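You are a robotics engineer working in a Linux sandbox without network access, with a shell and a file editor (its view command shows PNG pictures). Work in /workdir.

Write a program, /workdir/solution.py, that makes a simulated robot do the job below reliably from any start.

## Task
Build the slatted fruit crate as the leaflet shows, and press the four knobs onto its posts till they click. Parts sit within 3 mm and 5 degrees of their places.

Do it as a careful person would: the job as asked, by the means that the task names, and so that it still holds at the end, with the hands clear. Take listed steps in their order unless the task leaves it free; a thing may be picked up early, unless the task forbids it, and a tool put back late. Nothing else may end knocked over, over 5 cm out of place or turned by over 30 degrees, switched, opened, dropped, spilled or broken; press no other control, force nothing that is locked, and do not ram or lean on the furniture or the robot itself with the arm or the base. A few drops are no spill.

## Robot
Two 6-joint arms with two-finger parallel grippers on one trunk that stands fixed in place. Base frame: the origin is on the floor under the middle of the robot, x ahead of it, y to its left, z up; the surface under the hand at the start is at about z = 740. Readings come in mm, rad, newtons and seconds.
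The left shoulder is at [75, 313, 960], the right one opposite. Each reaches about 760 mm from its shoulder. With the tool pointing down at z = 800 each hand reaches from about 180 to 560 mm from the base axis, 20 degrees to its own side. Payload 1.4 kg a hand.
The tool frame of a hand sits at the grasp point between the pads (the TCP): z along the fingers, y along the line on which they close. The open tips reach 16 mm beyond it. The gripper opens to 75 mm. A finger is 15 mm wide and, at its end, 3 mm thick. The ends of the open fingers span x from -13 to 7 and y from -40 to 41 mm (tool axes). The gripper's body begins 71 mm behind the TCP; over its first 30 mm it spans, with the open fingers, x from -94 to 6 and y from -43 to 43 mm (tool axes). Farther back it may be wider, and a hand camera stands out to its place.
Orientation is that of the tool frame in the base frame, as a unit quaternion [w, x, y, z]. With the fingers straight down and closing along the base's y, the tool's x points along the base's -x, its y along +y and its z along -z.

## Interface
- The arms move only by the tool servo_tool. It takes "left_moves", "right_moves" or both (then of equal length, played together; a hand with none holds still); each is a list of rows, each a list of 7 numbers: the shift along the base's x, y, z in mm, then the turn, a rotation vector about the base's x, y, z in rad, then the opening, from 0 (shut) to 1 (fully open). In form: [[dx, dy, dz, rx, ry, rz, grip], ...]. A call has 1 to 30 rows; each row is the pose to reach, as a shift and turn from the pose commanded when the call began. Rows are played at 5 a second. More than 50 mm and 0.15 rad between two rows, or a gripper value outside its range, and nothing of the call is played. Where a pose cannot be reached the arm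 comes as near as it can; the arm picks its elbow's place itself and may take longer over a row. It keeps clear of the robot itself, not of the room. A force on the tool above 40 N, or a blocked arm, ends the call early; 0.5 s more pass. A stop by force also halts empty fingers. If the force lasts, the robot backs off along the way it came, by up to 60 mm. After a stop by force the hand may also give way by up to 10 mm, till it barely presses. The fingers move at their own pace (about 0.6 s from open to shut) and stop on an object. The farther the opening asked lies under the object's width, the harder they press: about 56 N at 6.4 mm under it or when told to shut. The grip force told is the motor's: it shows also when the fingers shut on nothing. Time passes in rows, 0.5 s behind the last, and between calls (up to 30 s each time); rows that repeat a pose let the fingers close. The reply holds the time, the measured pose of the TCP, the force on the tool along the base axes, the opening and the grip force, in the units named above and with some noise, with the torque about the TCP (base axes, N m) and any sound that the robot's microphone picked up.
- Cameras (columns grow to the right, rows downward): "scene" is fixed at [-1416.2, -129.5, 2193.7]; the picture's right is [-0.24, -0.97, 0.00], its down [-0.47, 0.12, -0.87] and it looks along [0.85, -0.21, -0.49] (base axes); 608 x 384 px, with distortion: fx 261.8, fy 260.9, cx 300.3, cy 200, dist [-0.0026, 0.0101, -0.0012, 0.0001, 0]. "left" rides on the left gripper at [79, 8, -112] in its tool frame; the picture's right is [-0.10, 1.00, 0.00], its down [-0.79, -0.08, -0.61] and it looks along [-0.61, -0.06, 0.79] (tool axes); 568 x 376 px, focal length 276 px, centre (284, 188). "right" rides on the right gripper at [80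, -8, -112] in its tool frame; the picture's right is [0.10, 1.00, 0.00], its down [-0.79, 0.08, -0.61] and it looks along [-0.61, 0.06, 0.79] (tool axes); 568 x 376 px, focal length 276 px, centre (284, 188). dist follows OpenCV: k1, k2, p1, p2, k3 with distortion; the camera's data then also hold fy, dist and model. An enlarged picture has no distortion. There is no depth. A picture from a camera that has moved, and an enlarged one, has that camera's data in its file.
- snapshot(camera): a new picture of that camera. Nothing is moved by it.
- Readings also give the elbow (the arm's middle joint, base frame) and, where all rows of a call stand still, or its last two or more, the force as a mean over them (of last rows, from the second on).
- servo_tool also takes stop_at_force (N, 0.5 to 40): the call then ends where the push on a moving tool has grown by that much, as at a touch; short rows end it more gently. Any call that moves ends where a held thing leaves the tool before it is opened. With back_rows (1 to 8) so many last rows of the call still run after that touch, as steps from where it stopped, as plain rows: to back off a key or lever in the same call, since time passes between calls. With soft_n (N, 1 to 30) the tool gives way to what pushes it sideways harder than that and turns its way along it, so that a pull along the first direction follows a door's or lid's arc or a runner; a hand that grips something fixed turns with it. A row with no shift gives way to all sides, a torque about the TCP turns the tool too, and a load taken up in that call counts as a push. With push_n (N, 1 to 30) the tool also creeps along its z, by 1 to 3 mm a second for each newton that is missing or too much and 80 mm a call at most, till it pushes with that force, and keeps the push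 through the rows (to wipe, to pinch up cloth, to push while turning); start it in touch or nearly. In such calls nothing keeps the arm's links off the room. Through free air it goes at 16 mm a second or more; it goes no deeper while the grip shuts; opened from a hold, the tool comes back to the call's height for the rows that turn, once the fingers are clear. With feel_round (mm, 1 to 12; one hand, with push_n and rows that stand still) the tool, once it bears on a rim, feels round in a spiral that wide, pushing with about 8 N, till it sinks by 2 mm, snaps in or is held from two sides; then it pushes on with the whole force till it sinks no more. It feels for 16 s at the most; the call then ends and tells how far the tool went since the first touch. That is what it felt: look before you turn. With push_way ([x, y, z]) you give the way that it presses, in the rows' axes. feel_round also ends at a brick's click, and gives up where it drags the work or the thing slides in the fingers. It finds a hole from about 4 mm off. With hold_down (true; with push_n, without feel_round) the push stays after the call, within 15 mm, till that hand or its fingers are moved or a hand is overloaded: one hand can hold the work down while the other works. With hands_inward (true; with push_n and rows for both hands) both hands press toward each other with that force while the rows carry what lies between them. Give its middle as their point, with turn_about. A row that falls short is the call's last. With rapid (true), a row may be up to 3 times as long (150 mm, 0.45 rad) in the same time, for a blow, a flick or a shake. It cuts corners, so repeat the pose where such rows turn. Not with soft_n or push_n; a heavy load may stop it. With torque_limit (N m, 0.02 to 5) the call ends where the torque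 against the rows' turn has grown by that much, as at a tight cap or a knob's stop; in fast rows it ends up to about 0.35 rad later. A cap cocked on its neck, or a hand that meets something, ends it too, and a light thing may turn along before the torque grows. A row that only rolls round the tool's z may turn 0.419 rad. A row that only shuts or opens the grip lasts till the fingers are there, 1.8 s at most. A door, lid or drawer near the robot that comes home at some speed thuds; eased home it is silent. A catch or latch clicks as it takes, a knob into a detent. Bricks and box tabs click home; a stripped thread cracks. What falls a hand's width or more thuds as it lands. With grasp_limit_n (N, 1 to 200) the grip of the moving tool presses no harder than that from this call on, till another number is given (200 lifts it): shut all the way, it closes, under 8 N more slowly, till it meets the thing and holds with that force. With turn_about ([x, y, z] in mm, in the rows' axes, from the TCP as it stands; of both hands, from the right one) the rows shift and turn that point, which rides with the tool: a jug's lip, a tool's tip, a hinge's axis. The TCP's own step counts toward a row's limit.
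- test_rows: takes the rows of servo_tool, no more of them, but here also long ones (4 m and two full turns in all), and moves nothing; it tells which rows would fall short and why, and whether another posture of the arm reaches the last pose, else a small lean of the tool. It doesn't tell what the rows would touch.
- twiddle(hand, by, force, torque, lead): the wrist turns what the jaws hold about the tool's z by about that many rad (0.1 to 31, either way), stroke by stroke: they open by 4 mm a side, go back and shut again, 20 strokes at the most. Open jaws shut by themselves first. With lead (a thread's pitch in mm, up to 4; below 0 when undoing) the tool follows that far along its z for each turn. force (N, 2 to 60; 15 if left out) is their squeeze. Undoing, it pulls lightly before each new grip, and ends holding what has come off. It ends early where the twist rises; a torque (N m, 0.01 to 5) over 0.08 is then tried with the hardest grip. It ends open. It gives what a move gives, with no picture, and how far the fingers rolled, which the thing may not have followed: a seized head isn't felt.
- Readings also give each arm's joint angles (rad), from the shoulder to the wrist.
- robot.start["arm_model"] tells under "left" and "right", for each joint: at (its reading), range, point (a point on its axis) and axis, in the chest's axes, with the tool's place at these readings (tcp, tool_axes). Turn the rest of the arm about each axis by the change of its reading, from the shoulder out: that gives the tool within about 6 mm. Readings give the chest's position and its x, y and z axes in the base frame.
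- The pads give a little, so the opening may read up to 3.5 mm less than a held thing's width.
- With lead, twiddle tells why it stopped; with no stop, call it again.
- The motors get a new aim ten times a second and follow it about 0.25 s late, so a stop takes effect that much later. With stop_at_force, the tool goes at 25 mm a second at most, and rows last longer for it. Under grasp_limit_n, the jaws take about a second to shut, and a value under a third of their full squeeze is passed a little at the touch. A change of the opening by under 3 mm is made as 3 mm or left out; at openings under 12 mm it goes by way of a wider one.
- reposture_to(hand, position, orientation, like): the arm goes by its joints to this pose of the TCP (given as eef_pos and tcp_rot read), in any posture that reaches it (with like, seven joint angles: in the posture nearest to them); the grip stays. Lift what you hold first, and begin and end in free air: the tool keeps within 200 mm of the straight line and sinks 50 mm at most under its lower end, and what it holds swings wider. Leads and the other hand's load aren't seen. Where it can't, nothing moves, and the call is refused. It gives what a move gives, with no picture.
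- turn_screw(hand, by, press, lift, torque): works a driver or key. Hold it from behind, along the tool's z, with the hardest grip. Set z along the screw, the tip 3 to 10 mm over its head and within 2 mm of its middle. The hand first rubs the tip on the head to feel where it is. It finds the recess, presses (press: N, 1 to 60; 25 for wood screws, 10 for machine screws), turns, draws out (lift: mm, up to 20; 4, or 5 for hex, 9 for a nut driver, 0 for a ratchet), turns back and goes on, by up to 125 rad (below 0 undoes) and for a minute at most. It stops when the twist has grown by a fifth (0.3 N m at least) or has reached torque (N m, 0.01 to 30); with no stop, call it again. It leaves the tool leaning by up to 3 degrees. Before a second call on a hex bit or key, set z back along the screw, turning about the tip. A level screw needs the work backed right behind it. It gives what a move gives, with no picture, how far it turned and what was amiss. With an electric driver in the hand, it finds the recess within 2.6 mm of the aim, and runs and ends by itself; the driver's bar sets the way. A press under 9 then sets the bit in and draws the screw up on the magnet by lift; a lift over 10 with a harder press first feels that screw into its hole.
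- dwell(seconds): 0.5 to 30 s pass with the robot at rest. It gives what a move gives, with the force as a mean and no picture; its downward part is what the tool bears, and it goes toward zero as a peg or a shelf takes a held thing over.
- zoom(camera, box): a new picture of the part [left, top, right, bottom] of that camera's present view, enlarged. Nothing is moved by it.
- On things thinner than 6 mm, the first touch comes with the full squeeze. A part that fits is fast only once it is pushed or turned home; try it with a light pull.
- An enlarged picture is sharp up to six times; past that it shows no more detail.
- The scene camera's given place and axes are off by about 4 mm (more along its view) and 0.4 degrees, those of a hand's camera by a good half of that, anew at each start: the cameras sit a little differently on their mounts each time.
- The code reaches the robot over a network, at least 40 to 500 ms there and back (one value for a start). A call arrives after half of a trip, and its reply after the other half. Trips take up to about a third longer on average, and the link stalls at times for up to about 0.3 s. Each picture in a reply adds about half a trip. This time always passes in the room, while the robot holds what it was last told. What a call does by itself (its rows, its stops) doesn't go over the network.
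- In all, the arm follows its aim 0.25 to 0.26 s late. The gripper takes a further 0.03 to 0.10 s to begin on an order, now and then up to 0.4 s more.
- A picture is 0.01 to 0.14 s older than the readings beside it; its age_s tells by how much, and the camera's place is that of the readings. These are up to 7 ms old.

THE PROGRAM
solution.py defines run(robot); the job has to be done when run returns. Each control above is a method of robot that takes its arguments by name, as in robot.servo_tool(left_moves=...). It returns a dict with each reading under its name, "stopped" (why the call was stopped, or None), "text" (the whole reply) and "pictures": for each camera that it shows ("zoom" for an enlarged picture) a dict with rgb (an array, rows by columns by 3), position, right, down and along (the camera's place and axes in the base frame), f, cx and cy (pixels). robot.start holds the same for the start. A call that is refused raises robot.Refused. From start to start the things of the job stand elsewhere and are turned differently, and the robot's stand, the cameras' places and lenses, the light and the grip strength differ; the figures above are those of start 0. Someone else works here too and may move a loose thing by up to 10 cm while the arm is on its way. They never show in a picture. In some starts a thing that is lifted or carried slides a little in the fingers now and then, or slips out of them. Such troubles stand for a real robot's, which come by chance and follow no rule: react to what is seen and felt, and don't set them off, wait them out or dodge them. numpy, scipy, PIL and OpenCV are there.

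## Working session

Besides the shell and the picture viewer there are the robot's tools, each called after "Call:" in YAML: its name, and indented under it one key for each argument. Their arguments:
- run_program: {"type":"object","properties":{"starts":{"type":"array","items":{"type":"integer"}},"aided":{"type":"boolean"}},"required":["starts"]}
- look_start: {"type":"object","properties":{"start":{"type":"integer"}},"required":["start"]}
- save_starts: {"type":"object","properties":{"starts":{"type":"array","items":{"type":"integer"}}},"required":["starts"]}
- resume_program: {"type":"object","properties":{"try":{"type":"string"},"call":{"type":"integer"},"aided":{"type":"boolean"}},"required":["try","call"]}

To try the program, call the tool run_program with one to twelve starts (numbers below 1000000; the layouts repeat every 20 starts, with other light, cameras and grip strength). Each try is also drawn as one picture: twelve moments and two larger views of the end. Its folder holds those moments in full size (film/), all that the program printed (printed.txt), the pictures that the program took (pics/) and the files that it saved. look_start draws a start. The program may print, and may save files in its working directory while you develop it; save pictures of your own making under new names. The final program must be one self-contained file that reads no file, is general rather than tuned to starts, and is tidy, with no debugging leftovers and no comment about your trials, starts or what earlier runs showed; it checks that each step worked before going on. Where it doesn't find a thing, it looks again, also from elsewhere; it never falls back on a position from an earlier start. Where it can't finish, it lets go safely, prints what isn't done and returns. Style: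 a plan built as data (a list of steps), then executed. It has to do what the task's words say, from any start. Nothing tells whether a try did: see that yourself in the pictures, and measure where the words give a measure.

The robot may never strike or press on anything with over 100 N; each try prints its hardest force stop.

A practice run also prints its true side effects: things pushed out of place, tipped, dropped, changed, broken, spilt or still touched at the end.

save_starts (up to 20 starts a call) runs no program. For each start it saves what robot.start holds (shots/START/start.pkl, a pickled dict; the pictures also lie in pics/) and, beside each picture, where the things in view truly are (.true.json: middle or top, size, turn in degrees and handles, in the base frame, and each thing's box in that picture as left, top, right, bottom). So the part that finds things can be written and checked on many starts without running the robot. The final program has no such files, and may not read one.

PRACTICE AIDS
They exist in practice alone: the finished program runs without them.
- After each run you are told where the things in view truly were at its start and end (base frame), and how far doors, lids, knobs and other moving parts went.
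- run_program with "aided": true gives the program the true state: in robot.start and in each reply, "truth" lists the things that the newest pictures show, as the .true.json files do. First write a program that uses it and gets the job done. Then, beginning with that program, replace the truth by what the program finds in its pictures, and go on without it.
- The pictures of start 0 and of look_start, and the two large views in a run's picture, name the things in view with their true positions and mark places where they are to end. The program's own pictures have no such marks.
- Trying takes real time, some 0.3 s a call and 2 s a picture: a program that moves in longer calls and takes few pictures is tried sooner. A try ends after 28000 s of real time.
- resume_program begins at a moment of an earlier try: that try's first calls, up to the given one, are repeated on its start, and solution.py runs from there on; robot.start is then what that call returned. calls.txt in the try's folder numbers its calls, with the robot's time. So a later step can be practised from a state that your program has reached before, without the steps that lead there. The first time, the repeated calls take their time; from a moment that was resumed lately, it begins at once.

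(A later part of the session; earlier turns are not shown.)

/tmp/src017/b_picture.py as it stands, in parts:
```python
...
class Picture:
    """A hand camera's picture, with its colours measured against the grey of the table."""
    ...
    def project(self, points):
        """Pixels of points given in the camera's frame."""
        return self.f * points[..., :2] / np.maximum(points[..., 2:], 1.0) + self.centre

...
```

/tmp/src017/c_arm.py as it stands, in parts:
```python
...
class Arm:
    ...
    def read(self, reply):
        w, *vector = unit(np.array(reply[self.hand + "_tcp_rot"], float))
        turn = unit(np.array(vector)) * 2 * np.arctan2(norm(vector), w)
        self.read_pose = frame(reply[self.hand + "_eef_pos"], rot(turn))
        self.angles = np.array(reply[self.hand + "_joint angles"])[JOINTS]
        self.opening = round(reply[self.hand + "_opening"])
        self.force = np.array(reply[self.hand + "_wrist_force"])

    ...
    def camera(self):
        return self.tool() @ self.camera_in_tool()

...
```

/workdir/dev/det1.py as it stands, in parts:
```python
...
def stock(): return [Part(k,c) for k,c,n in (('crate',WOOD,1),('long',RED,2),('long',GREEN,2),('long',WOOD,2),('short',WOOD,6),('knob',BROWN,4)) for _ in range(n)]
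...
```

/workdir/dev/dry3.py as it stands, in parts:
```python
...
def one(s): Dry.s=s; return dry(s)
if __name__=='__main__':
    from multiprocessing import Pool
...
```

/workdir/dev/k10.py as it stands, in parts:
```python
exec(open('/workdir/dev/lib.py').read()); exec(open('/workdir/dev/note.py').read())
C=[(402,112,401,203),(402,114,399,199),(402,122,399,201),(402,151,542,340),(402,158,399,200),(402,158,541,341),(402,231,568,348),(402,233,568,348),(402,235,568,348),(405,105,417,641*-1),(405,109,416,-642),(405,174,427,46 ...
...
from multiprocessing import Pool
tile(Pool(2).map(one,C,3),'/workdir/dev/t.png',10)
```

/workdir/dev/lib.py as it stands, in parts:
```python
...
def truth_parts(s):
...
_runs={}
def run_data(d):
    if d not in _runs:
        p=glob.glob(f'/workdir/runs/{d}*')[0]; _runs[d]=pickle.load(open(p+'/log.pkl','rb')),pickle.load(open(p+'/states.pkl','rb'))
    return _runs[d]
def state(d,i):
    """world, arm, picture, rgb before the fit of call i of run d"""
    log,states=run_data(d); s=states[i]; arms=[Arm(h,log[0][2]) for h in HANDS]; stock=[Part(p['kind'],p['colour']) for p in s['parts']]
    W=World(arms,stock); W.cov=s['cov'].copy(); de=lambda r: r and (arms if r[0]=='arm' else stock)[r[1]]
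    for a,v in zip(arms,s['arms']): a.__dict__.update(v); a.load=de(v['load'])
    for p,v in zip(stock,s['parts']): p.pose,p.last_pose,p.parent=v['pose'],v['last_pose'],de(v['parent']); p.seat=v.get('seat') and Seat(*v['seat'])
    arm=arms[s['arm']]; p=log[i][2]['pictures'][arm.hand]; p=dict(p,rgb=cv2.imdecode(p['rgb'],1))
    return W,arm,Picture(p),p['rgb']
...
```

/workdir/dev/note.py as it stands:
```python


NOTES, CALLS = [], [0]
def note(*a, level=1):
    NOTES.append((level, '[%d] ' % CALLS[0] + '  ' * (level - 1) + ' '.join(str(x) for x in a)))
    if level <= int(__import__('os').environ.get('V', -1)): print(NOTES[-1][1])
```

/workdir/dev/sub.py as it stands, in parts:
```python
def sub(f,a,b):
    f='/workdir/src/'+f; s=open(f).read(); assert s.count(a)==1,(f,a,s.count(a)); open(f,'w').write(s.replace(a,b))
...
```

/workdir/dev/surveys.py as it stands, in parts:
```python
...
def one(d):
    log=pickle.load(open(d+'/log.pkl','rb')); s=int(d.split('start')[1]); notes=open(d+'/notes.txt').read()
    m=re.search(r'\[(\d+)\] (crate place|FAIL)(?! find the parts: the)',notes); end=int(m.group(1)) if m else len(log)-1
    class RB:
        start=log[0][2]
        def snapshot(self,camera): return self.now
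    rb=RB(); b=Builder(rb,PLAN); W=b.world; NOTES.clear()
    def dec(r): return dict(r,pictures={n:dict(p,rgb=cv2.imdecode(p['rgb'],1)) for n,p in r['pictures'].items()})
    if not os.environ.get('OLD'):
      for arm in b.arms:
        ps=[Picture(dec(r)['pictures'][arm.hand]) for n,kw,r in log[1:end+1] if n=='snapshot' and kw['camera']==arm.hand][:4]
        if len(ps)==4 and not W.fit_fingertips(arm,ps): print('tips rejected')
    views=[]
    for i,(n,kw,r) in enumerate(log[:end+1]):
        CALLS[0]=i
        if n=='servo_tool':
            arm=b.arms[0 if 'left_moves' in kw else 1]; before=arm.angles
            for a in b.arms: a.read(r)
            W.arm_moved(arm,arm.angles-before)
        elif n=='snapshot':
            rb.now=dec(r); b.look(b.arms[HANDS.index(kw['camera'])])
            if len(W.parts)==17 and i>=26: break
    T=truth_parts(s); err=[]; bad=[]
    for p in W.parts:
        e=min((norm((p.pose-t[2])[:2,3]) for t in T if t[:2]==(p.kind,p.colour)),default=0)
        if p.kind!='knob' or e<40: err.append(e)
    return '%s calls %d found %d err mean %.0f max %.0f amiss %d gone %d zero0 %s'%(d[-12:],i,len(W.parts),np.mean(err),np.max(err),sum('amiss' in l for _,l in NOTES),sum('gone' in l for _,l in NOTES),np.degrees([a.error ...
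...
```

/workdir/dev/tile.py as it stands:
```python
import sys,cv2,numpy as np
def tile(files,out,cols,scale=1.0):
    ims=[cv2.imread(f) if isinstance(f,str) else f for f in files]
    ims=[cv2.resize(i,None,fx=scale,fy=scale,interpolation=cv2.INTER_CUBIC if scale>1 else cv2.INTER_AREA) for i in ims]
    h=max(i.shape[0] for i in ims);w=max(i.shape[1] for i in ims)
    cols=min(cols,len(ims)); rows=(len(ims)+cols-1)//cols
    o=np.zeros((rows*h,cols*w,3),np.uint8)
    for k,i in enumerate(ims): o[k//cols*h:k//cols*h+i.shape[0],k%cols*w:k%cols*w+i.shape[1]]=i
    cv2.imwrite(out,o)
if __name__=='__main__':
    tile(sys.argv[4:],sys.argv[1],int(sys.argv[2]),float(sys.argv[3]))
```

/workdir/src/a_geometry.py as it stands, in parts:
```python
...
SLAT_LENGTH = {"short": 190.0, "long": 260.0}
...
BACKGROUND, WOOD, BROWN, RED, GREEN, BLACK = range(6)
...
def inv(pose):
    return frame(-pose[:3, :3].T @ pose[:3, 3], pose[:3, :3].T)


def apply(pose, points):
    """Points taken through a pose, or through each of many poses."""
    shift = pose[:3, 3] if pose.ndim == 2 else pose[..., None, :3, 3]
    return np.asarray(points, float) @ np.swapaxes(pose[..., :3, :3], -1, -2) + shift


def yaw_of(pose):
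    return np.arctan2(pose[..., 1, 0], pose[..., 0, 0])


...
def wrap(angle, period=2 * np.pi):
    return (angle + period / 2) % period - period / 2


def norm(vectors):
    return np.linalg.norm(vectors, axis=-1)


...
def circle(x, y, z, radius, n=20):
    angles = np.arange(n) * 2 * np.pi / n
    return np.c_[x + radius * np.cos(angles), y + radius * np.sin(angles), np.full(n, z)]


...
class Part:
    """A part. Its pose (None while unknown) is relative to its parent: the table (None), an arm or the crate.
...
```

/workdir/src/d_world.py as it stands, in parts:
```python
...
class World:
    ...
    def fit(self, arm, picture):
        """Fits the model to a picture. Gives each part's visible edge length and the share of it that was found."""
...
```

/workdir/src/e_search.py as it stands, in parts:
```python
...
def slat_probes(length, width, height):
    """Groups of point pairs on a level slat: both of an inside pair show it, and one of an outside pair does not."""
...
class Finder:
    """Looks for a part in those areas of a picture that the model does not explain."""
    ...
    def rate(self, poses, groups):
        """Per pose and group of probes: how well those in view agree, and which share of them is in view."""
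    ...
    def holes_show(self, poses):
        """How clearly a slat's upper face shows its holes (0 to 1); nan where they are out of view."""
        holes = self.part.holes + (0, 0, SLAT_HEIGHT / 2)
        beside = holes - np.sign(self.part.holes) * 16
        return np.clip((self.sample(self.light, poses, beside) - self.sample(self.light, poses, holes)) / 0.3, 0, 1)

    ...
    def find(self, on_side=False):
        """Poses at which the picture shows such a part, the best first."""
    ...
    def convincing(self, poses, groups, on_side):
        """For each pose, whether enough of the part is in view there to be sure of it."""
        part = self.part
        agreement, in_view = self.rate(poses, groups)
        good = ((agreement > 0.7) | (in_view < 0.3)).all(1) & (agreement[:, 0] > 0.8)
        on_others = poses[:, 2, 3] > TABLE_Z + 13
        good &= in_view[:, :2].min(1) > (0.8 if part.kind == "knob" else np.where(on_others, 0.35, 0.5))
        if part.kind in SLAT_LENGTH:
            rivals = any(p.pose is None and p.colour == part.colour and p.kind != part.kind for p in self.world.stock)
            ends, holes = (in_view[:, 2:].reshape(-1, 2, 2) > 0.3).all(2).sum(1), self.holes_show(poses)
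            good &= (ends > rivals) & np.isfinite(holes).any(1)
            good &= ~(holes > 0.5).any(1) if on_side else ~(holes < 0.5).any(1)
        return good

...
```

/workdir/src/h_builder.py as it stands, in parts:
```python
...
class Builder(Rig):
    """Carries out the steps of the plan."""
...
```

```bash
cd /workdir && export OMP_NUM_THREADS=1 OPENBLAS_NUM_THREADS=1 && head -70 runs/018_start416/notes.txt | cut -c1-200; echo ------; V=2 python3 dev/surveys.py 018_start416 | cut -c1-200 | head -110
```

```text
[9] mount [ 3.65  1.61 -2.26] (array([207.5, 163.7, 353.7, 152.8]), array([-0.1,  3.4, -5.1,  5.3]), np.float64(5.0))
[18] mount [ 3.14  2.32 -0.22] (array([203.5, 152.9, 353.9, 165.2]), array([-4.3,  5.3, -6.6,  4.6]), np.float64(2.7))
[20]   found crate [ 444. -174.  740.] 14.0 
[20]   found long plain slat [419. -29. 749.] -2.0 
[20]   found short plain slat [ 491. -344.  749.] 0.0 
[20]   found knob [335.  46. 752.] 30.0 
[20]   found knob [325. 208. 752.] 28.0 
[20]   found knob [613.   1. 752.] 40.0 
[20]   found knob [303. 281. 752.] 18.0 
[20] gone {knob: array([115.43,   0.47])}
[20]   look r [-0.2 -3.2  1. ] c87 l64 s96 k100 k100 k100
[22]   found long green slat [ 424. -652.  749.] 26.0 
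[22]   found long red slat [ 402. -388.  749.] 180.0 
[22]   found long red slat [ 461. -551.  749.] -0.0 
[22]   found short plain slat [491.  58. 749.] 10.0 
[22]   look r [ 1.1  1.1 -0.2] c93 l66 s90 l99 l65 l99 s95
[24]   found long green slat [ 450. -442.  749.] 175.0 
[24]   found long plain slat [ 460. -496.  749.] 5.0 
[24]   look r [-0.   0.4  0.9] c94 l99 l66 l99 s87 l100 l63
[26]   found short plain slat [394. 306. 749.] 17.0 
[26]   look r [ 0.3  0.5 -2.2] c90 l70 l100 l92 l97 s44 k100 s94
[28]   look r [-1.  -1.8 -0.3] c95 l82 l59 l86 l85 l85 s75
[30]   look r [-0.7  2.9  0.4] c83 l100 l100 l96 l99 s92
[33]   found short plain slat [532. 236. 749.] -0.0 
[33]   found short plain slat [532. 123. 749.] 179.0 
[33]   look l [11.3 -1.6  3.2] c88 l82 l57 l82 l92 l58 l91 s39 s98 s99 k100 k100 k100 s84 s80
[35]   look l [-0.4 -3.8 -0.1] c92 l76 s98 s65 s67 s98 k100 k100
[37]   found short plain slat [514. 183. 749.] 173.0 
[37]   look l [-0.5 -2.   1.8] s99 s96 s98
[39]   look l [ 1.5  1.  -2.4] c81 l62 l73 l97 l29 l86 s87 s97 s100 s100 s100 k100
[41]   look l [-2.   2.1  1. ] s64 s100 s99 s75 s99 k100
[43]   look l [-1.  -3.   0.1] s90 s98 s90 s83 s82
[45]   look l [ 1.6 -0.  -0.1] c87 l76 s95 s100 s90 s96 k100 k100
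[47]   look l [-0.5  0.6 -0.5] s100 s100 s92 s100 k100
[49]   look l [ 0.2 -0.3 -0.6] l52 s92 s98 s92 s96 s98 k100 k100
[53]   look r [-1.2 -3.4  0.2] s91 s99 s100 k100
[57]   look l [ 0.7  0.6 -1.7] c81 l55 l73 l91 l26 l84 s89 s97 s100 s100 s85 s100 k100
[59]   look l [ 0.  -0.8  0.6] c89 l74 s95 s67 s68 s97 k100 k100
[61]   look l [-0.4  2.1 -0.2] s65 s100 s99 s75 s99 k100
[63]   look l [ 0.2  0.5 -0.3] c89 l73 l50 l81 l93 l55 l88 s55 s99 s100 s82 s80 s100 k100 k100 k83
[65]   look l [ 0.  -0.4  0.5] s97 s92
[67]   look l [-1.1 -1.1 -0.5] s90 s98 s92 s85 s83
[69]   look l [-0.6  0.1  0.6] s100 s100 s78 s93 s98 k100
[71]   look l [ 0.2 -0.9  0.5] s99 s97 s98
[73]   look l [-0.6 -2.1  0.1] c95 l75 s71 s100 s100 s100 s58 k100
[75]   look l [0. 0. 0.] 
[77]   look l [ 0.2 -0.8 -1.2] c97 l60 s99 s100 k100 k100
[79]   look l [-0.9  0.1 -1.2] c89 l64 l100 l91 l74 s96 s80 s98 s96 s99 k85
[82]   look r [-1.2  1.7 -1.2] c95 l67 s99 s92 s100 k100 k100 k100
[84]   look r [-0.3 -0.3 -0.4] c84 l65 s97 s91 s81 s99 s81
[86]   look r [ 0.6 -1.8 -0.5] c84 l81 s97 s98 s100 s98 s99 s100 k89
[88]   look r [0.6 0.8 0.3] c87 l100 l64 s98 s98 s98 s95 k100 k100 k84
[90]   look r [ 0.4  0.1 -1.5] c91 l67 l93 l100 l98 s48 s98 k100
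[92]   look r [-0.1 -0.3 -0.8] c94 l71 l58 l84 l86 l87 s75
[94]   look r [-0.1  0.1 -0.5] c92 l99 l100 l66 l99 l64 l99 s89 s98 s68 s96 s74
[96]   look r [-0.2 -0.7  0.6] c90 l98 l100 l66 l99 l85 l98 s97
[98]   look r [-0.3  2.7 -0.3] c86 l100 l100 l96 l99 s96
[100]   look r [ 0.3 -0.7  0.3] c82 l98 l76 l98 l98 l98 s87
[102]   look r [ 0.2 -0.2 -0.4] c94 l99 l100 l67 l99 l64 s88
[104]   look r [-0.7 -2.   1. ] l99 l100 l72 l99 l99 s97
[104] FAIL find the parts: not found: knob
[108]   found crate [ 447. -188.  740.] 13.0 
[108]   found long plain slat [427. -29. 749.] -4.0 
[108]   found knob [336. 212. 752.] 29.0 
[108]   found knob [341.  48. 752.] 29.0 
[108]   found knob [610.  -8. 752.] 29.0 
[108]   look r [ 0.3 -0.1 -0.7] c87 l66 k100 k100 k89
[110]   found long green slat [ 425. -653.  749.] 26.0 
[110]   found long red slat [ 401. -390.  749.] 180.0 
[110]   found long red slat [ 459. -552.  749.] 179.0 
------
[3]   found knob [343. 203. 752.] 24.0 
[3]   found knob [ 326. -161.  752.] 101.0 
[3]   found knob [472. 116. 752.] 72.0 
[3]   found knob [ 610. -424.  752.] 114.0 
[3] gone {knob: array([115.46,   0.4 ]), knob: array([126.26,   0.24]), knob: array([96.35,  0.57])}
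[3]   look l [-0.4  0.3 -0.1] k100
[5]   found short plain slat [510. 210. 749.] 174.0 
[5]   found short plain slat [536. 263. 749.] 177.0 
[5]   found knob [445. 338. 752.] 149.0 
[5]   found knob [310. 299. 752.] 121.0 
[5] gone {knob: array([24.08,  0.  ]), knob: array([86.99,  0.41]), knob: array([94.01,  0.51])}
[5]   look l [-6.  -1.6  4.8] s98 s96
[7]   found long plain slat [400. -33. 749.] 176.0 
[7]   found short plain slat [366. 302. 749.] 11.0 
[7]   found knob [287. 197. 752.] 24.0 
[7]   found knob [265.  37. 752.] 24.0 
[7]   look l [ 3.3 -5.5  3.6] s77 l75 s61 k100 k100
[9]   found short plain slat [434.   9. 749.] 180.0 
[9]   found knob [ 227. -153.  752.] 164.0 
[9]   found knob [401.  82. 752.] 158.0 
[9] gone {knob: array([98.05,  0.49]), knob: array([93.76,  0.49])}
[9]   look l [-11.5 -13.9  -1.5] l63 s100 s80 s99 k100 k100 s96
[12] amiss {long plain slat: array([224.7 ,   0.02]), knob: array([61.25,  0.  ])}
[12] gone {knob: array([65.83,  0.  ])}
[12]   found crate [ 404. -280.  740.] 171.0 
[12] gone {crate: array([1400.21,    0.18])}
[12]   found long green slat [ 412. -455.  749.] 177.0 
[12]   found long red slat [ 362. -408.  749.] -3.0 
[12]   look r [-15.6  -3.4  10.7] l39 s71 k100 l63 l99
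[14] amiss {long green slat: array([345.07,   0.06])}
[14] gone {long green slat: array([340.59,   0.05])}
[14]   found crate [ 403. -332.  740.] 88.0 
[14] gone {crate: array([2159.31,    0.13])}
[14]   found long green slat [ 398. -675.  749.] -151.0 
[14]   look r [  3.7 -12.1  -5.1] l64 l100
[16] amiss {short plain slat: array([159.62,   0.  ])}
[16]   found crate [ 431. -208.  740.] 9.0 
[16]   found long red slat [ 433. -572.  749.] -5.0 
[16]   found long plain slat [ 444. -359.  749.] 173.0 
[16]   found short plain slat [ 401. -518.  749.] -180.0 
[16]   look r [ 1.   5.5 -2.2] l90 l70 l59 s46 s86 c92 l98 l99 s97
[18] amiss {long plain slat: array([619.69,   0.38]), short plain slat: array([203.78,   0.16]), knob: array([104.71,   0.38])}
[18]   found knob [626. -30. 752.] 25.0 
[18]   look r [ 3.3 -2.   0.2] c86 l99 l52 l98 s98 s100 k100 k89
[20]   found knob [352.  39. 752.] 68.0 
[20]   look r [ 0.7 -0.8 -0.1] c85 l100 l53 l98 s100 s97 k100 k89 k100
[22] amiss {short plain slat: array([204.07,   0.35])}
[22]   found short plain slat [547. 101. 749.] 176.0 
[22]   look r [-2.2 -1.4  1.3] c92 l89 l64 l99 l55 l100 s83 s9 s98 s98 s98
[24]   found long green slat [ 445. -455.  749.] 173.0 
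[24]   found knob [ 561. -505.  752.] 50.0 
[24] gone {knob: array([88.02,  0.59])}
[24]   look r [-5.  -6.   1.6] c94 l92 l66 l99 l99 s59 l100
[26]   found knob [ 562. -505.  752.] 32.0 
[26] gone {knob: array([118.85,   0.38])}
[26]   look r [ 2.2  3.3 -1.5] c90 l70 l100 l60 l84 s92 s82 k100
[28]   found knob [ 526. -505.  752.] 99.0 
[28] gone {knob: array([61.82,  0.35])}
[28]   look r [ 2.4 -7.6  1.4] c95 l68 l87 l88 l85 s55
[30] amiss {short plain slat: array([443.77,   0.  ])}
[30] gone {short plain slat: array([443.84,   0.  ])}
[30]   found knob [ 570. -503.  752.] 66.0 
[30] gone {knob: array([93.4 ,  0.46])}
[30]   look r [-3.7 -2.8 -0.9] c84 l100 l100 l97 l95
[33] amiss {long plain slat: array([497.91,   0.41]), short plain slat: array([300.18,   0.29])}
[33]   found short plain slat [ 405. -510.  749.] 176.0 
[33] gone {long green slat: array([249.91,   0.46])}
[33]   look l [ 7.1  8.6 -2.3] c93 l76 l81 l97 l92 l65 l97 s98 s88 s97 s94 s79 k100 k100 s68
[35]   look l [ 1.5 -2.4 -1.7] c94 l80 s63 s67 s98 s98 k100 k100
[37]   look l [ 3.6 -5.2 -1.1] s98 s96 s99
[39]   look l [2.8 1.9 1.5] c90 l94 l79 l41 l99 s98 s100 s95 s45 s97 k100
[41]   look l [ 0.9  4.3 -7.3] s100 s100 s94 s77 s75 k100
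[43]   look l [ -1.9  -3.7 -11.2] s79 s92 s98 s85
[45]   odds [352. 207. 752.] [-0. -0.  1.] 84
[45]   look l [ 3.7 -0.  -2.3] c89 l78 s89 s96 s99 s94 k100 k100
[47]   look l [ 1.8  1.8 -3.8] s99 s96 s84 s92 k100
[49]   odds [352. 206. 752.] [-0. -0.  1.] 36
[49]   look l [ 0.8 -0.6 -5.7] s98 s92 s99 s83 s96 k100 k100
[53]   odds [349. 206. 752.] [-0. -0.  1.] 70
[53]   look r [ 8.9 -2.3 -1.2] s97 s99 s94 k100
[57]   look l [ 2.5  1.4 -1.1] c87 l91 l79 l43 l91 s100 s100 s100 s100 s39 s100 k100
[59]   look l [ 1.4 -0.8 -1.6] c90 l78 s58 s70 s95 s98 k100 k100
[61]   look l [-1.9  5.9 -6.7] s99 s99 s100 s72 s73 k100
[63]   look l [ 2.4  0.9 -2.9] c93 l70 l97 l92 l62 l89 s97 s83 s100 s98 s74 s81 k100 k89 k100
[65]   look l [ 1.1 -0.  -1.1] s92 s96
[67]   look l [-2.  -4.2 -9.7] s82 s92 s96 s82
[69]   look l [ 2.4  0.4 -3.1] s97 s76 s100 s99 s93 k100
[71]   look l [ 2.6 -1.  -1.2] s98 s97 s99
[73]   look l [-0.6 -3.5 -5.9] c93 l75 s75 s100 s100 s93 k100
[75]   look l [0. 0. 0.] 
[77]   look l [ 1.2 -0.8 -4.4] c95 l70 s99 s98 k100 k100
[79]   look l [ 2.8  1.6 -4.4] c89 l100 l89 l96 l95 s99 s99 s83 s97 k84
[82]   look r [ 2.1  1.7 -1.6] c96 l70 s77 s99 s100 k100 k100 k100
[84]   look r [ 0.4 -3.4 -0.7] c83 l66 s79 s78 s94 s97 s99
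[86]   look r [ 3.3 -2.6 -0.8] c86 l88 l97 s99 s98 s100 s98 s99 k80
[88]   look r [1.6 0.3 0.1] c87 l100 l68 l98 s98 s98 s95 k100 k89 k100
[90]   found long green slat [ 445. -451.  749.] 176.0 
[90]   found knob [ 559. -500.  752.] 119.0 
[90] gone {knob: array([125.02,   0.28])}
[90]   look r [ 0.7  1.7 -1. ] c91 l93 l98 l87 s100 s73 k100 l68
[92]   found knob [ 516. -502.  752.] 69.0 
[92] gone {knob: array([77.15,  0.27])}
[92]   look r [ 2.1 -4.3 -0.4] c95 l47 l73 l85 l86 l85 s31
[94]   look r [-1.6 -0.4  0.2] c92 l98 l100 l66 l99 l66 l100 s71 s65 s98 s79 s96
[96]   found knob [ 563. -499.  752.] 50.0 
[96] gone {knob: array([94.12,  0.45])}
[96]   look r [-1.5 -3.2  1.1] c90 l97 l100 l65 l99 l100 l100 s85
[98] amiss {short plain slat: array([426.43,   0.  ])}
[98] gone {short plain slat: array([426.36,   0.  ])}
[98]   found knob [ 570. -500.  752.] 16.0 
```

```bash
cd /workdir && export OMP_NUM_THREADS=1 OPENBLAS_NUM_THREADS=1 && ls runs/018_start416 | head -20 && cat > /tmp/a.py <<'E'
exec(open('/workdir/dev/lib.py').read())
for t in truth_parts(16): print(t[0],t[1],t[2][:3,3],np.degrees(yaw_of(t[2])).round())
log,_=run_data('018_start416')
ims=[]
T=truth_parts(16)
for i in (3,5,7,9,20,26):
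    r=log[i][2]; n,p=list(r['pictures'].items())[0]; rgb=cv2.imdecode(p['rgb'],1); pic=Picture(dict(p,rgb=rgb)); im=np.ascontiguousarray(rgb[:,:,::-1])
    print(i,n,p.get('age_s'),r['time_s'],pic.read_pose[:3,3])
    for k,c,pose in T:
        part=Part(k,c); px=pic.project(apply(inv(pic.read_pose)@pose,np.vstack([s.points for s in part.solids])))
        for q in px[::3]: cv2.circle(im,(int(np.clip(q[0],-999,999)),int(np.clip(q[1],-999,999))),0,(255,255,0))
    cv2.putText(im,str(i),(5,25),0,0.8,(255,255,255),2); ims.append(im)
tile(ims,'/workdir/dev/t.png',3)
E
python3 /tmp/a.py
```

```text
calls.txt
film
film.png
log.pkl
notes.txt
pics
printed.txt
solution.py
states.pkl
crate 1 [ 449. -182.  740.] 14.0
short 1 [496.  68. 749.] 9.0
short 1 [462. -24. 749.] -2.0
long 1 [ 468. -490.  749.] 5.0
long 1 [ 463. -337.  749.] -2.0
short 1 [532. 135. 749.] -1.0
short 1 [513. 190. 749.] -5.0
long 3 [ 409. -384.  749.] 0.0
long 3 [ 470. -546.  749.] 0.0
short 1 [533. 245. 749.] -1.0
short 1 [391. 318. 749.] -164.0
long 4 [ 433. -648.  749.] 27.0
long 4 [ 458. -433.  749.] -2.0
knob 2 [331. 217. 752.] 0.0
knob 2 [340.  55. 752.] 0.0
knob 2 [620.   8. 752.] 0.0Traceback (most recent call last):
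  File "/tmp/a.py", line 8, in <module>
    print(i,n,p.get('age_s'),r['time_s'],pic.read_pose[:3,3])
                             ~^^^^^^^^^^
KeyError: 'time_s'
```

View /workdir/dev/t.png

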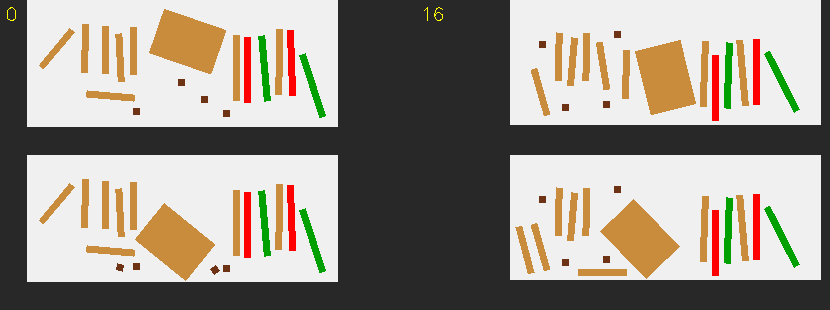

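```bash
cd /workdir && export OMP_NUM_THREADS=1 OPENBLAS_NUM_THREADS=1 && sed -i "s/r\['time_s'\],//" /tmp/a.py && python3 /tmp/a.py | tail -6
```

```text
3 left 0.031 [ 157.9  247.5 1070.4]
5 left 0.03 [ 247.4  454.1 1058.2]
7 left 0.03 [ 220.4  338.7 1072.8]
9 left 0.042 [ 256.8  197.5 1059.1]
20 right 0.028 [ 258.8 -197.9 1057.3]
26 right 0.028 [ 159.5 -247.6 1066.7]
```

View /workdir/dev/t.png

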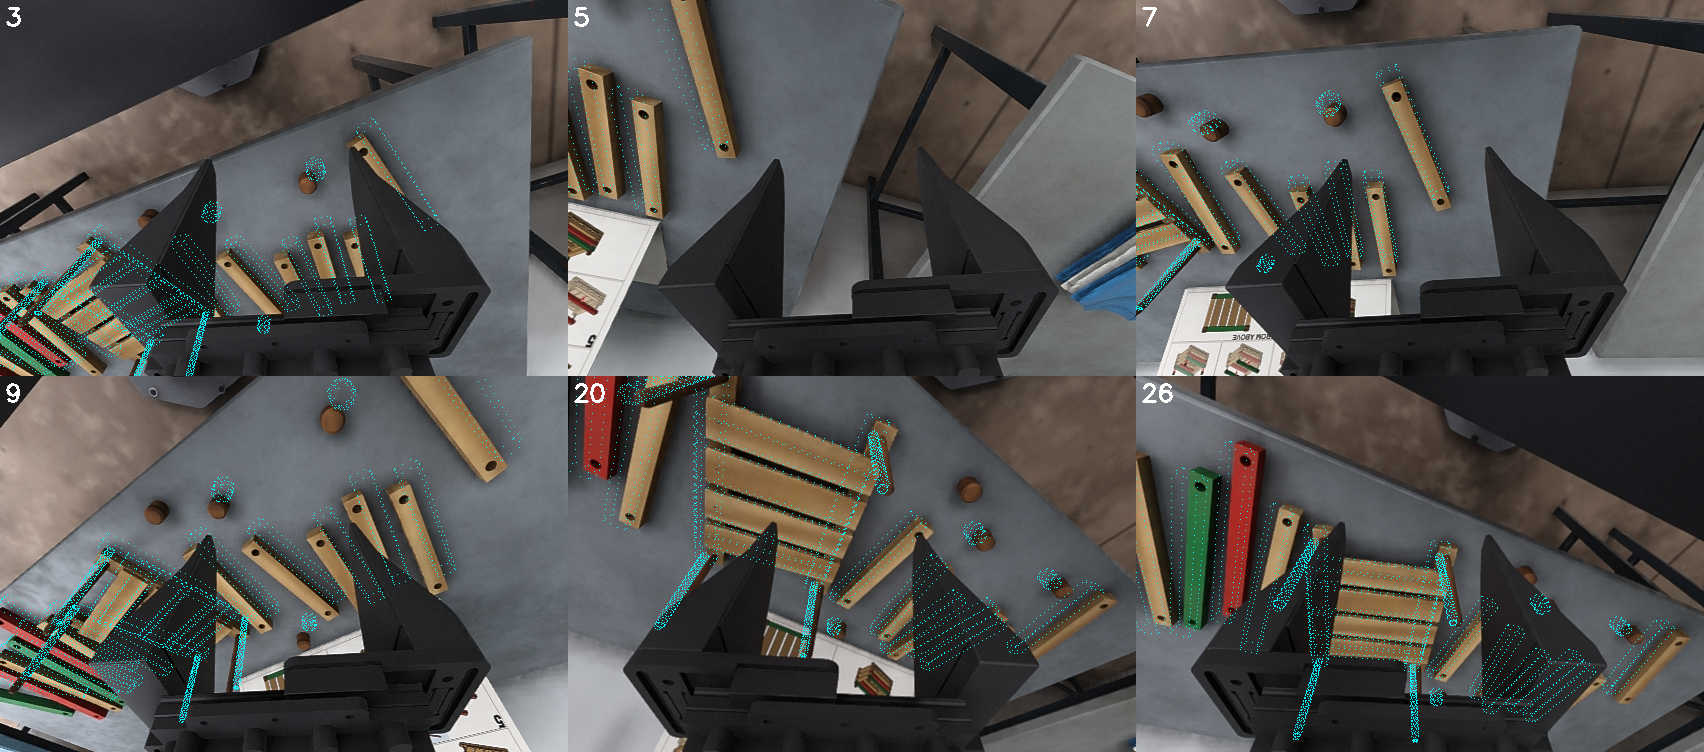

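```bash
cd /workdir && export OMP_NUM_THREADS=1 OPENBLAS_NUM_THREADS=1 && cat > dev/f1.py <<'E'
"""false slats: runs the finder on logged survey pictures with nothing but (maybe) the crate known"""
exec(open('/workdir/dev/lib.py').read()); exec(open('/workdir/dev/note.py').read())
import re,os
def survey_calls(d):
    log,states=run_data(d); notes=open(glob.glob(f'/workdir/runs/{d}*')[0]+'/notes.txt').read()
    return [i for i in sorted(states)][:12]
def one(d):
    out=[]; s=int(d.split('start')[1]); T=truth_parts(s)
    for i in survey_calls(d):
        W,arm,pic,rgb=state(d,i); W.fit(arm,pic)
        for p in W.stock[1:]: p.pose=p.last_pose=None
        for key in ('long plain slat','short plain slat'):
            part=next(p for p in W.stock if repr(p)==key); f=Finder(W,arm,pic,part)
            for pose in f.find():
                def near(t): return abs(wrap(yaw_of(pose)-yaw_of(t[2]),np.pi))<0.2 and (np.abs(apply(inv(t[2]),pose[:3,3])[:2])<(32,28)).all()
                ok=any(t[:2]==(part.kind,part.colour) and near(t) for t in T)
                a,v=f.rate(pose[None],slat_probes(*part.size))
                out.append((d,i,key,pose,ok,a[0],v[0],f.holes_show(pose[None])[0],norm(pose[:3,3]-arm.camera()[:3,3])))
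    _runs.clear(); return out
if __name__=='__main__':
    from multiprocessing import Pool
    ds=[os.path.basename(p) for a in sys.argv[1:] for p in sorted(glob.glob('/workdir/runs/'+a+'*')) if os.path.exists(p+'/states.pkl') and not p.count('/016') ]
    res=sum(Pool(2).map(one,ds,1),[]); pickle.dump(res,open('/workdir/dev/f1.pkl','wb'))
    print('true',sum(r[4] for r in res),'false',sum(not r[4] for r in res))
    for r in res:
        if not r[4]: print(r[0][-8:],r[1],r[2][:5],r[3][:2,3].round(),r[5].round(2),r[6].round(1),r[7].round(1),round(r[8]))
E
time python3 dev/f1.py 015 017 018
```

```text
true 370 false 30
start205 7 long  [ 496. -487.] [1. 1. 1. 1. 1. 1.] [1. 1. 1. 1. 1. 1.] [1. 1.] 402
start205 9 long  [ 496. -485.] [1. 1. 1. 1. 1. 1.] [1. 1. 1. 1. 1. 1.] [1. 1.] 516
start205 13 long  [ 495. -484.] [1. 1. 1. 1. 1. 1.] [1. 1. 1. 1. 1. 1.] [1. 1.] 319
start205 13 long  [ 585. -322.] [0.95 1.   0.84 1.   1.   1.  ] [0.6 0.7 0.5 0.5 1.  1. ] [nan  1.] 426
start208 3 short [376. 222.] [1. 1. 1. 1. 1. 1.] [1. 1. 1. 1. 1. 1.] [1. 1.] 534
start208 16 long  [487.  80.] [0.96 0.73 0.97 1.   1.   1.  ] [0.9 0.9 1.  1.  1.  1. ] [ 1. nan] 396
start209 5 long  [ 496. -316.] [1. 1. 1. 1. 1. 1.] [1. 1. 1. 1. 1. 1.] [1. 1.] 434
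start209 7 long  [ 503. -321.] [1. 1. 1. 1. 1. 1.] [1. 1. 1. 1. 1. 1.] [1. 1.] 432
start209 7 long  [ 499. -470.] [1. 1. 1. 1. 1. 1.] [1.  0.8 1.  1.  1.  1. ] [1. 1.] 406
start209 9 long  [ 500. -472.] [1. 1. 1. 1. 1. 1.] [1. 1. 1. 1. 1. 1.] [1. 1.] 518
start209 13 long  [ 503. -471.] [1. 1. 1. 1. 1. 1.] [1. 1. 1. 1. 1. 1.] [1. 1.] 320
start213 5 long  [ 530. -366.] [1.   1.   0.99 1.   1.   1.  ] [1. 1. 1. 1. 1. 1.] [1. 1.] 451
start213 7 long  [ 514. -573.] [1. 1. 1. 1. 1. 1.] [1. 1. 1. 1. 1. 1.] [1. 1.] 426
start214 5 long  [ 490. -321.] [1.   1.   0.98 1.   1.   1.  ] [1. 1. 1. 1. 1. 1.] [1. 1.] 436
start214 7 long  [ 498. -325.] [0.98 1.   0.96 1.   1.   1.  ] [1. 1. 1. 1. 1. 1.] [1. 1.] 424
start214 9 long  [ 458. -425.] [1. 1. 1. 1. 1. 1.] [1. 1. 1. 1. 1. 1.] [1. 1.] 477
start214 11 long  [ 459. -430.] [0.97 1.   0.97 1.   1.   1.  ] [0.8 0.8 1.  1.  1.  1. ] [1. 1.] 454
start214 13 long  [ 459. -433.] [1. 1. 1. 1. 1. 1.] [1. 1. 1. 1. 1. 1.] [1. 1.] 324
start214 19 long  [ 503. -332.] [1. 1. 1. 1. 1. 1.] [1. 1. 1. 1. 1. 1.] [1. 1.] 433
start214 21 long  [ 459. -434.] [0.93 1.   1.   1.   1.   1.  ] [0.7 0.8 0.5 0.5 1.  1. ] [nan  1.] 374
start214 23 long  [ 460. -433.] [1. 1. 1. 1. 1. 1.] [1. 1. 1. 1. 1. 1.] [1. 1.] 482
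start214 25 long  [ 460. -433.] [0.99 1.   0.99 1.   1.   1.  ] [0.7 0.7 1.  1.  1.  1. ] [1. 1.] 452
start214 27 long  [ 461. -436.] [1. 1. 1. 1. 1. 1.] [1. 1. 1. 1. 1. 1.] [1. 1.] 326
start301 30 short [ 586. -392.] [0.92 0.96 1.   1.   0.98 1.  ] [0.5 0.6 1.  1.  0.5 0.5] [ 1. nan] 383
start307 20 long  [479. -23.] [0.81 1.   0.79 1.   0.77 1.  ] [0.9 0.9 1.  1.  1.  1. ] [ 1. nan] 420
start307 28 short [ 488. -345.] [0.83 0.83 0.8  0.83 1.   1.  ] [0.7 0.7 0.5 1.  1.  1. ] [nan  1.] 397
start307 33 long  [493.  -5.] [1. 1. 1. 1. 1. 1.] [0.8 0.9 1.  1.  1.  1. ] [ 1. nan] 436
start316 20 long  [420.  -9.] [0.8  1.   1.   0.86 1.   1.  ] [0.9 0.9 1.  1.  1.  1. ] [1.  0.9] 399
start316 22 long  [423. -29.] [0.82 0.98 1.   1.   1.   1.  ] [0.9 1.  1.  1.  1.  1. ] [1. 1.] 489
start416 22 long  [423. -28.] [0.8  0.97 1.   1.   1.   1.  ] [0.9 1.  1.  1.  1.  1. ] [1. 1.] 487
real	2m8.856s
user	3m58.492s
sys	0m5.708s
```

```bash
cd /workdir && export OMP_NUM_THREADS=1 OPENBLAS_NUM_THREADS=1 && cat > /tmp/a.py <<'E'
exec(open('/workdir/dev/lib.py').read())
res=pickle.load(open('/workdir/dev/f1.pkl','rb'))
A=np.array([r[5] for r in res if r[4]]); H=np.array([r[7] for r in res if r[4]])
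print(np.percentile(A,[1,3,10,25,50],axis=0)); print('both holes',np.isfinite(H).all(1).mean())
ims=[]
for r in res:
    if not r[4] and (r[5].min()<0.95 or not np.isfinite(r[7]).all()) :
        W,arm,pic,rgb=state(r[0],r[1]); W.fit(arm,pic); part=Part(r[2].split()[0],WOOD); im=np.ascontiguousarray(rgb[:,:,::-1])
        px=pic.project(apply(inv(arm.camera())@r[3],part.solids[0].points))
        for q in px: cv2.circle(im,(int(q[0]),int(q[1])),0,(255,255,0))
        c=np.clip(px.mean(0).astype(int),(130,130),(438,246)); im=cv2.resize(im[c[1]-130:c[1]+130,c[0]-130:c[0]+130],None,fx=1.4,fy=1.4)
        cv2.putText(im,'%s:%d %s'%(r[0][-3:],r[1],r[2][:5]),(5,20),0,0.6,(255,255,255),2); ims.append(im)
tile(ims,'/workdir/dev/t.png',4)
E
python3 /tmp/a.py
```

```text
[[0.92 0.86 0.9  1.   0.87 1.  ]
 [0.96 0.97 0.92 1.   0.93 1.  ]
 [0.99 1.   1.   1.   1.   1.  ]
 [1.   1.   1.   1.   1.   1.  ]
 [1.   1.   1.   1.   1.   1.  ]]
both holes 0.918918918918919
```

View /workdir/dev/t.png

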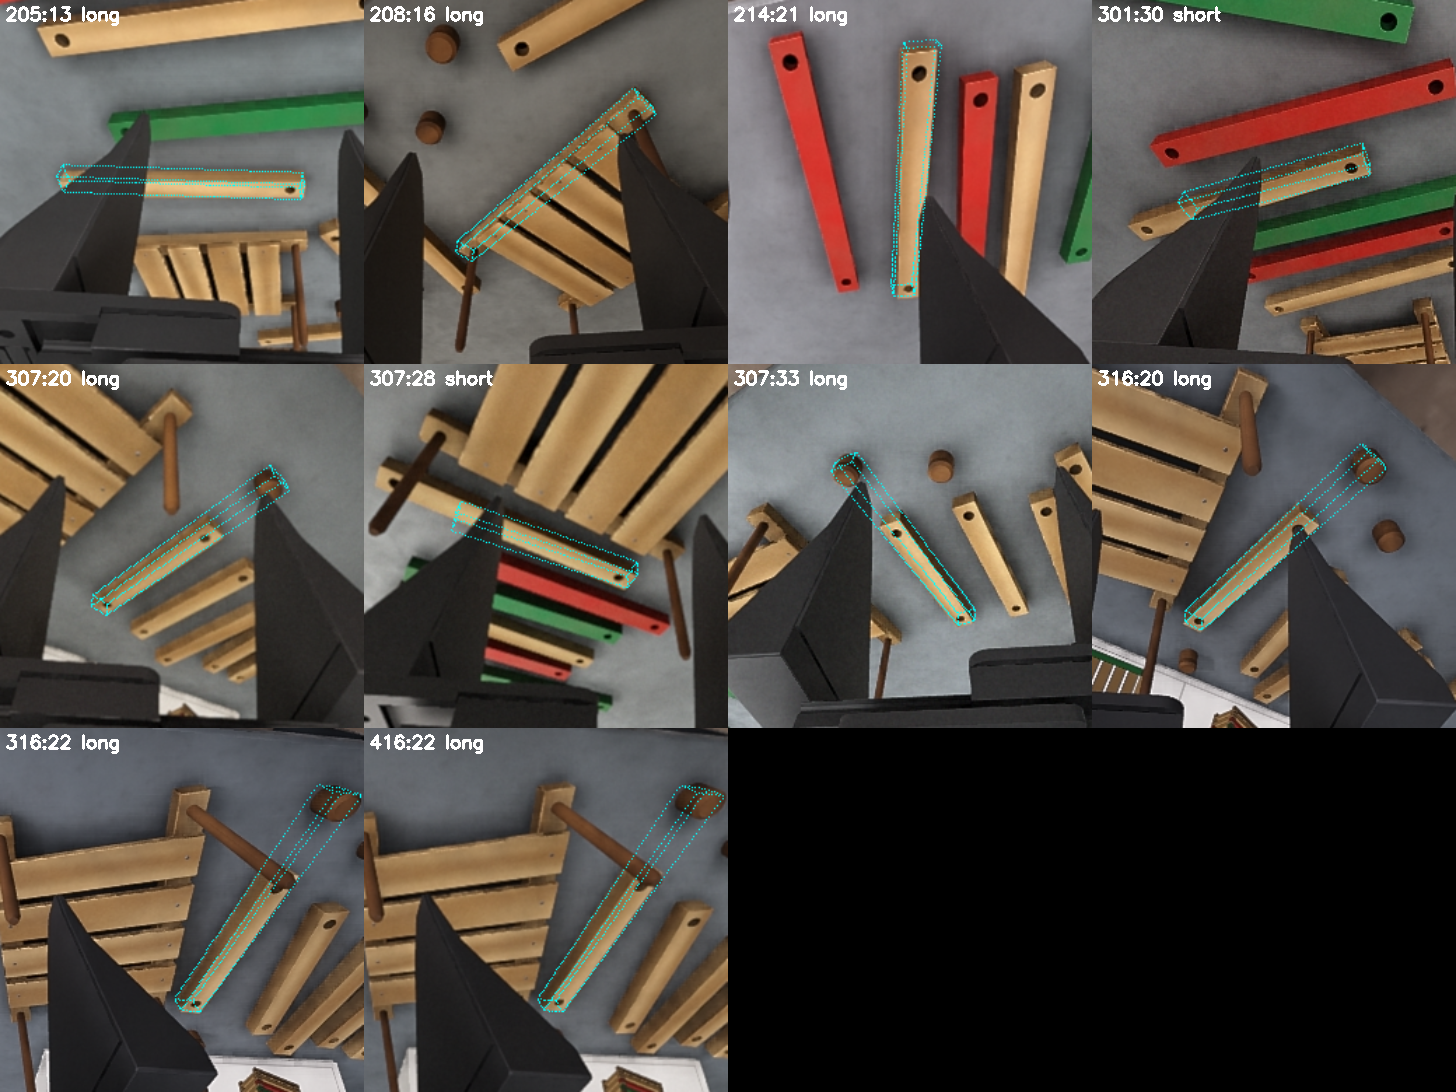

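```bash
cd /workdir && export OMP_NUM_THREADS=1 OPENBLAS_NUM_THREADS=1 && cat > /tmp/e.py <<'E'
exec(open('/workdir/dev/sub.py').read())
sub('e_search','''            good &= (ends > rivals) & np.isfinite(holes).any(1)
''','''            good &= np.minimum(ends, np.isfinite(holes).sum(1)) > rivals
            good &= (agreement[:, :2] > (0.9, 0.8)).all(1) | (self.was_lost and not rivals)
''')
E
cat dev/sub.py; python3 /tmp/e.py; grep -n "rivals" src/e_search.py
python3 - <<'E'
import re
s=open('/workdir/dev/surveys.py').read()
s=s.replace("        elif n=='snapshot':\n","        elif n=='snapshot' and i in states:\n").replace("    class RB:","    states=pickle.load(open(d+'/states.pkl','rb'))\n    class RB:")
open('/workdir/dev/surveys.py','w').write(s)
E
time python3 dev/surveys.py 017 018
```

```text
def sub(f,a,b):
    f='/workdir/src/'+f; s=open(f).read(); assert s.count(a)==1,(f,a,s.count(a)); open(f,'w').write(s.replace(a,b))
def between(f,a,b,new):
    f='/workdir/src/'+f; s=open(f).read(); assert s.count(a)==1,(f,a,s.count(a)); i=s.index(a); j=s.index(b,i) if b else len(s); open(f,'w').write(s[:i]+new+s[j:])
230:            rivals = any(p.pose is None and p.colour == part.colour and p.kind != part.kind for p in self.world.stock)
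232:            good &= (ends > rivals) & np.isfinite(holes).any(1)
017_start301 calls 41 found 17 err mean 10 max 15 amiss 0 gone 5 zero0 [-1.59  0.11]
017_start305 calls 45 found 17 err mean 19 max 27 amiss 0 gone 12 zero0 [ 0.43 -0.12]
017_start307 calls 46 found 14 err mean 31 max 334 amiss 3 gone 9 zero0 [0.07 0.02]
017_start310 calls 46 found 17 err mean 15 max 20 amiss 1 gone 9 zero0 [-2.12  0.08]
017_start315 calls 41 found 17 err mean 5 max 6 amiss 0 gone 2 zero0 [-0.36 -0.  ]
017_start316 calls 48 found 16 err mean 47 max 323 amiss 2 gone 11 zero0 [0.84 0.02]
017_start318 calls 48 found 17 err mean 8 max 12 amiss 4 gone 4 zero0 [0.39 0.  ]
017_start319 calls 35 found 17 err mean 5 max 8 amiss 0 gone 6 zero0 [ 0.04 -0.02]
018_start402 calls 46 found 17 err mean 10 max 12 amiss 2 gone 6 zero0 [0.98 0.03]
018_start405 calls 41 found 17 err mean 18 max 26 amiss 0 gone 7 zero0 [ 0.21 -0.09]
018_start410 calls 41 found 17 err mean 9 max 14 amiss 0 gone 8 zero0 [-1.68  0.01]
018_start416 calls 104 found 16 err mean 47 max 323 amiss 1 gone 7 zero0 [0.84 0.01]
Traceback (most recent call last):
  File "/tmp/e.py", line 2, in <module>
    sub('e_search','''            good &= (ends > rivals) & np.isfinite(holes).any(1)
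    ~~~^^^^^^^^^^^^^^^^^^^^^^^^^^^^^^^^^^^^^^^^^^^^^^^^^^^^^^^^^^^^^^^^^^^^^^^^^^^^^^
    ''','''            good &= np.minimum(ends, np.isfinite(holes).sum(1)) > rivals
    ^^^^^^^^^^^^^^^^^^^^^^^^^^^^^^^^^^^^^^^^^^^^^^^^^^^^^^^^^^^^^^^^^^^^^^^^^^^^^^^
                good &= (agreement[:, :2] > (0.9, 0.8)).all(1) | (self.was_lost and not rivals)
                ^^^^^^^^^^^^^^^^^^^^^^^^^^^^^^^^^^^^^^^^^^^^^^^^^^^^^^^^^^^^^^^^^^^^^^^^^^^^^^^
    ''')
    ^^^^
  File "<string>", line 2, in sub
FileNotFoundError: [Errno 2] No such file or directory: '/workdir/src/e_search'

real	2m21.394s
user	4m10.827s
sys	0m4.519s
```

```bash
cd /workdir && export OMP_NUM_THREADS=1 OPENBLAS_NUM_THREADS=1 && sed -i "s/sub('e_search'/sub('e_search.py'/" /tmp/e.py && python3 /tmp/e.py && time python3 dev/surveys.py 017 018; V=2 python3 dev/surveys.py 017_start305 | cut -c1-150 | grep -v "look\|slat \[" | head -50
```

```text
017_start301 calls 41 found 17 err mean 9 max 13 amiss 0 gone 5 zero0 [-1.47  0.09]
017_start305 calls 45 found 17 err mean 10 max 14 amiss 0 gone 12 zero0 [-0.61 -0.01]
017_start307 calls 46 found 17 err mean 7 max 9 amiss 1 gone 4 zero0 [0.03 0.02]
017_start310 calls 46 found 17 err mean 15 max 20 amiss 1 gone 9 zero0 [-2.12  0.08]
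017_start315 calls 43 found 16 err mean 5 max 5 amiss 0 gone 2 zero0 [-0.42 -0.  ]
017_start316 calls 48 found 17 err mean 8 max 11 amiss 2 gone 2 zero0 [0.88 0.03]
017_start318 calls 48 found 17 err mean 8 max 12 amiss 4 gone 4 zero0 [0.39 0.  ]
017_start319 calls 35 found 17 err mean 5 max 8 amiss 0 gone 6 zero0 [ 0.04 -0.02]
018_start402 calls 46 found 17 err mean 10 max 12 amiss 2 gone 6 zero0 [0.98 0.03]
018_start405 calls 105 found 15 err mean 10 max 14 amiss 5 gone 14 zero0 [-0.53 -0.07]
018_start410 calls 120 found 15 err mean 9 max 14 amiss 7 gone 13 zero0 [-1.63  0.01]
018_start416 calls 37 found 17 err mean 8 max 11 amiss 0 gone 0 zero0 [0.83 0.02]
[20]   found crate [607. -79. 740.] 73.0 
[20] gone {crate: array([1159.98,    0.23])}
[20]   found knob [347. 112. 752.] 24.0 
[20]   found knob [383. 311. 752.] 79.0 
[20]   found knob [ 350. -282.  752.] 20.0 
[20]   found knob [ 420. -177.  752.] 126.0 
[20] gone {knob: array([111.18,   0.57]), knob: array([92.21,  0.51])}
[22]   found knob [422.  26. 752.] 22.0 
[22]   found knob [597. 248. 752.] 99.0 
[22] gone {knob: array([110.39,   0.28])}
[24]   found knob [ 698. -190.  752.] 44.0 
[24] gone {knob: array([108.74,   0.36])}
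[26]   found knob [367. 341. 752.] 15.0 
[26] gone {knob: array([115.69,   0.53])}
[28]   found knob [ 473. -152.  752.] 65.0 
[28] gone {knob: array([85.08,  0.52])}
[30]   found crate [ 598. -119.  740.] 83.0 
[30] gone {crate: array([1558.54,    0.18])}
[30]   found knob [ 475. -155.  752.] -177.0 
[30] gone {knob: array([96.1,  0.5])}
[33]   found knob [521. 346. 752.] 124.0 
[33] gone {knob: array([110.29,   0.41])}
[35]   found knob [397. 117. 752.] 64.0 
[35] gone {knob: array([104.4,   0.6])}
[37]   found knob [524. 477. 752.] 115.0 
[37] gone {knob: array([94.08,  0.63])}
[39]   found knob [524. 472. 752.] 111.0 
[39] gone {knob: array([109.21,   0.4 ])}
[41]   found knob [684.  73. 752.] 16.0 
[45]   found crate [602. -89. 740.] 174.0 
017_start305 calls 45 found 17 err mean 10 max 14 amiss 0 gone 12 zero0 [-0.61 -0.01]
real	2m17.914s
user	4m15.292s
sys	0m3.106s
```

```bash
cd /workdir && export OMP_NUM_THREADS=1 OPENBLAS_NUM_THREADS=1 && cat > /tmp/a.py <<'E'
src=open('/workdir/dev/surveys.py').read(); exec(src[:src.index("if __name__")])
old=Finder.convincing
def conv(self,poses,groups,on_side):
    g=old(self,poses,groups,on_side)
    if self.part.kind in SLAT_LENGTH and not g.any():
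        a,v=self.rate(poses[:1],groups)
        if a[0,0]>0.8 and v[0,0]>0.5 and a[0].min()>0.6: print(CALLS[0],self.part,poses[0,:2,3].round(),a[0],v[0].round(1),self.holes_show(poses[:1])[0].round(1))
    return g
Finder.convincing=conv
B=Builder.look
def look(self,arm):
    B(self,arm); look.missing=[p for p in self.world.stock if p.pose is None]
    if CALLS[0]>48: raise StopIteration
Builder.look=look
for d in sys.argv[1:]:
    try: print(one('/workdir/runs/'+d))
    except StopIteration: pass
    print(d,look.missing)
E
python3 /tmp/a.py 018_start405 > /tmp/o1 & python3 /tmp/a.py 018_start410 017_start315; wait; cat /tmp/o1
```

```text
30 long plain slat [ 563. -380.] [1.   0.95 1.   1.   1.   1.  ] [0.7 0.7 1.  1.  1.  1. ] [nan  1.]
018_start410 [long plain slat, short plain slat]
017_start315 calls 43 found 16 err mean 5 max 5 amiss 0 gone 2 zero0 [-0.42 -0.  ]
017_start315 [long green slat]
20 short plain slat [ 390. -101.] [1. 1. 1. 1. 1. 1.] [0.9 0.9 1.  1.  0.5 1. ] [ 1. nan]
018_start405 [short plain slat]
```

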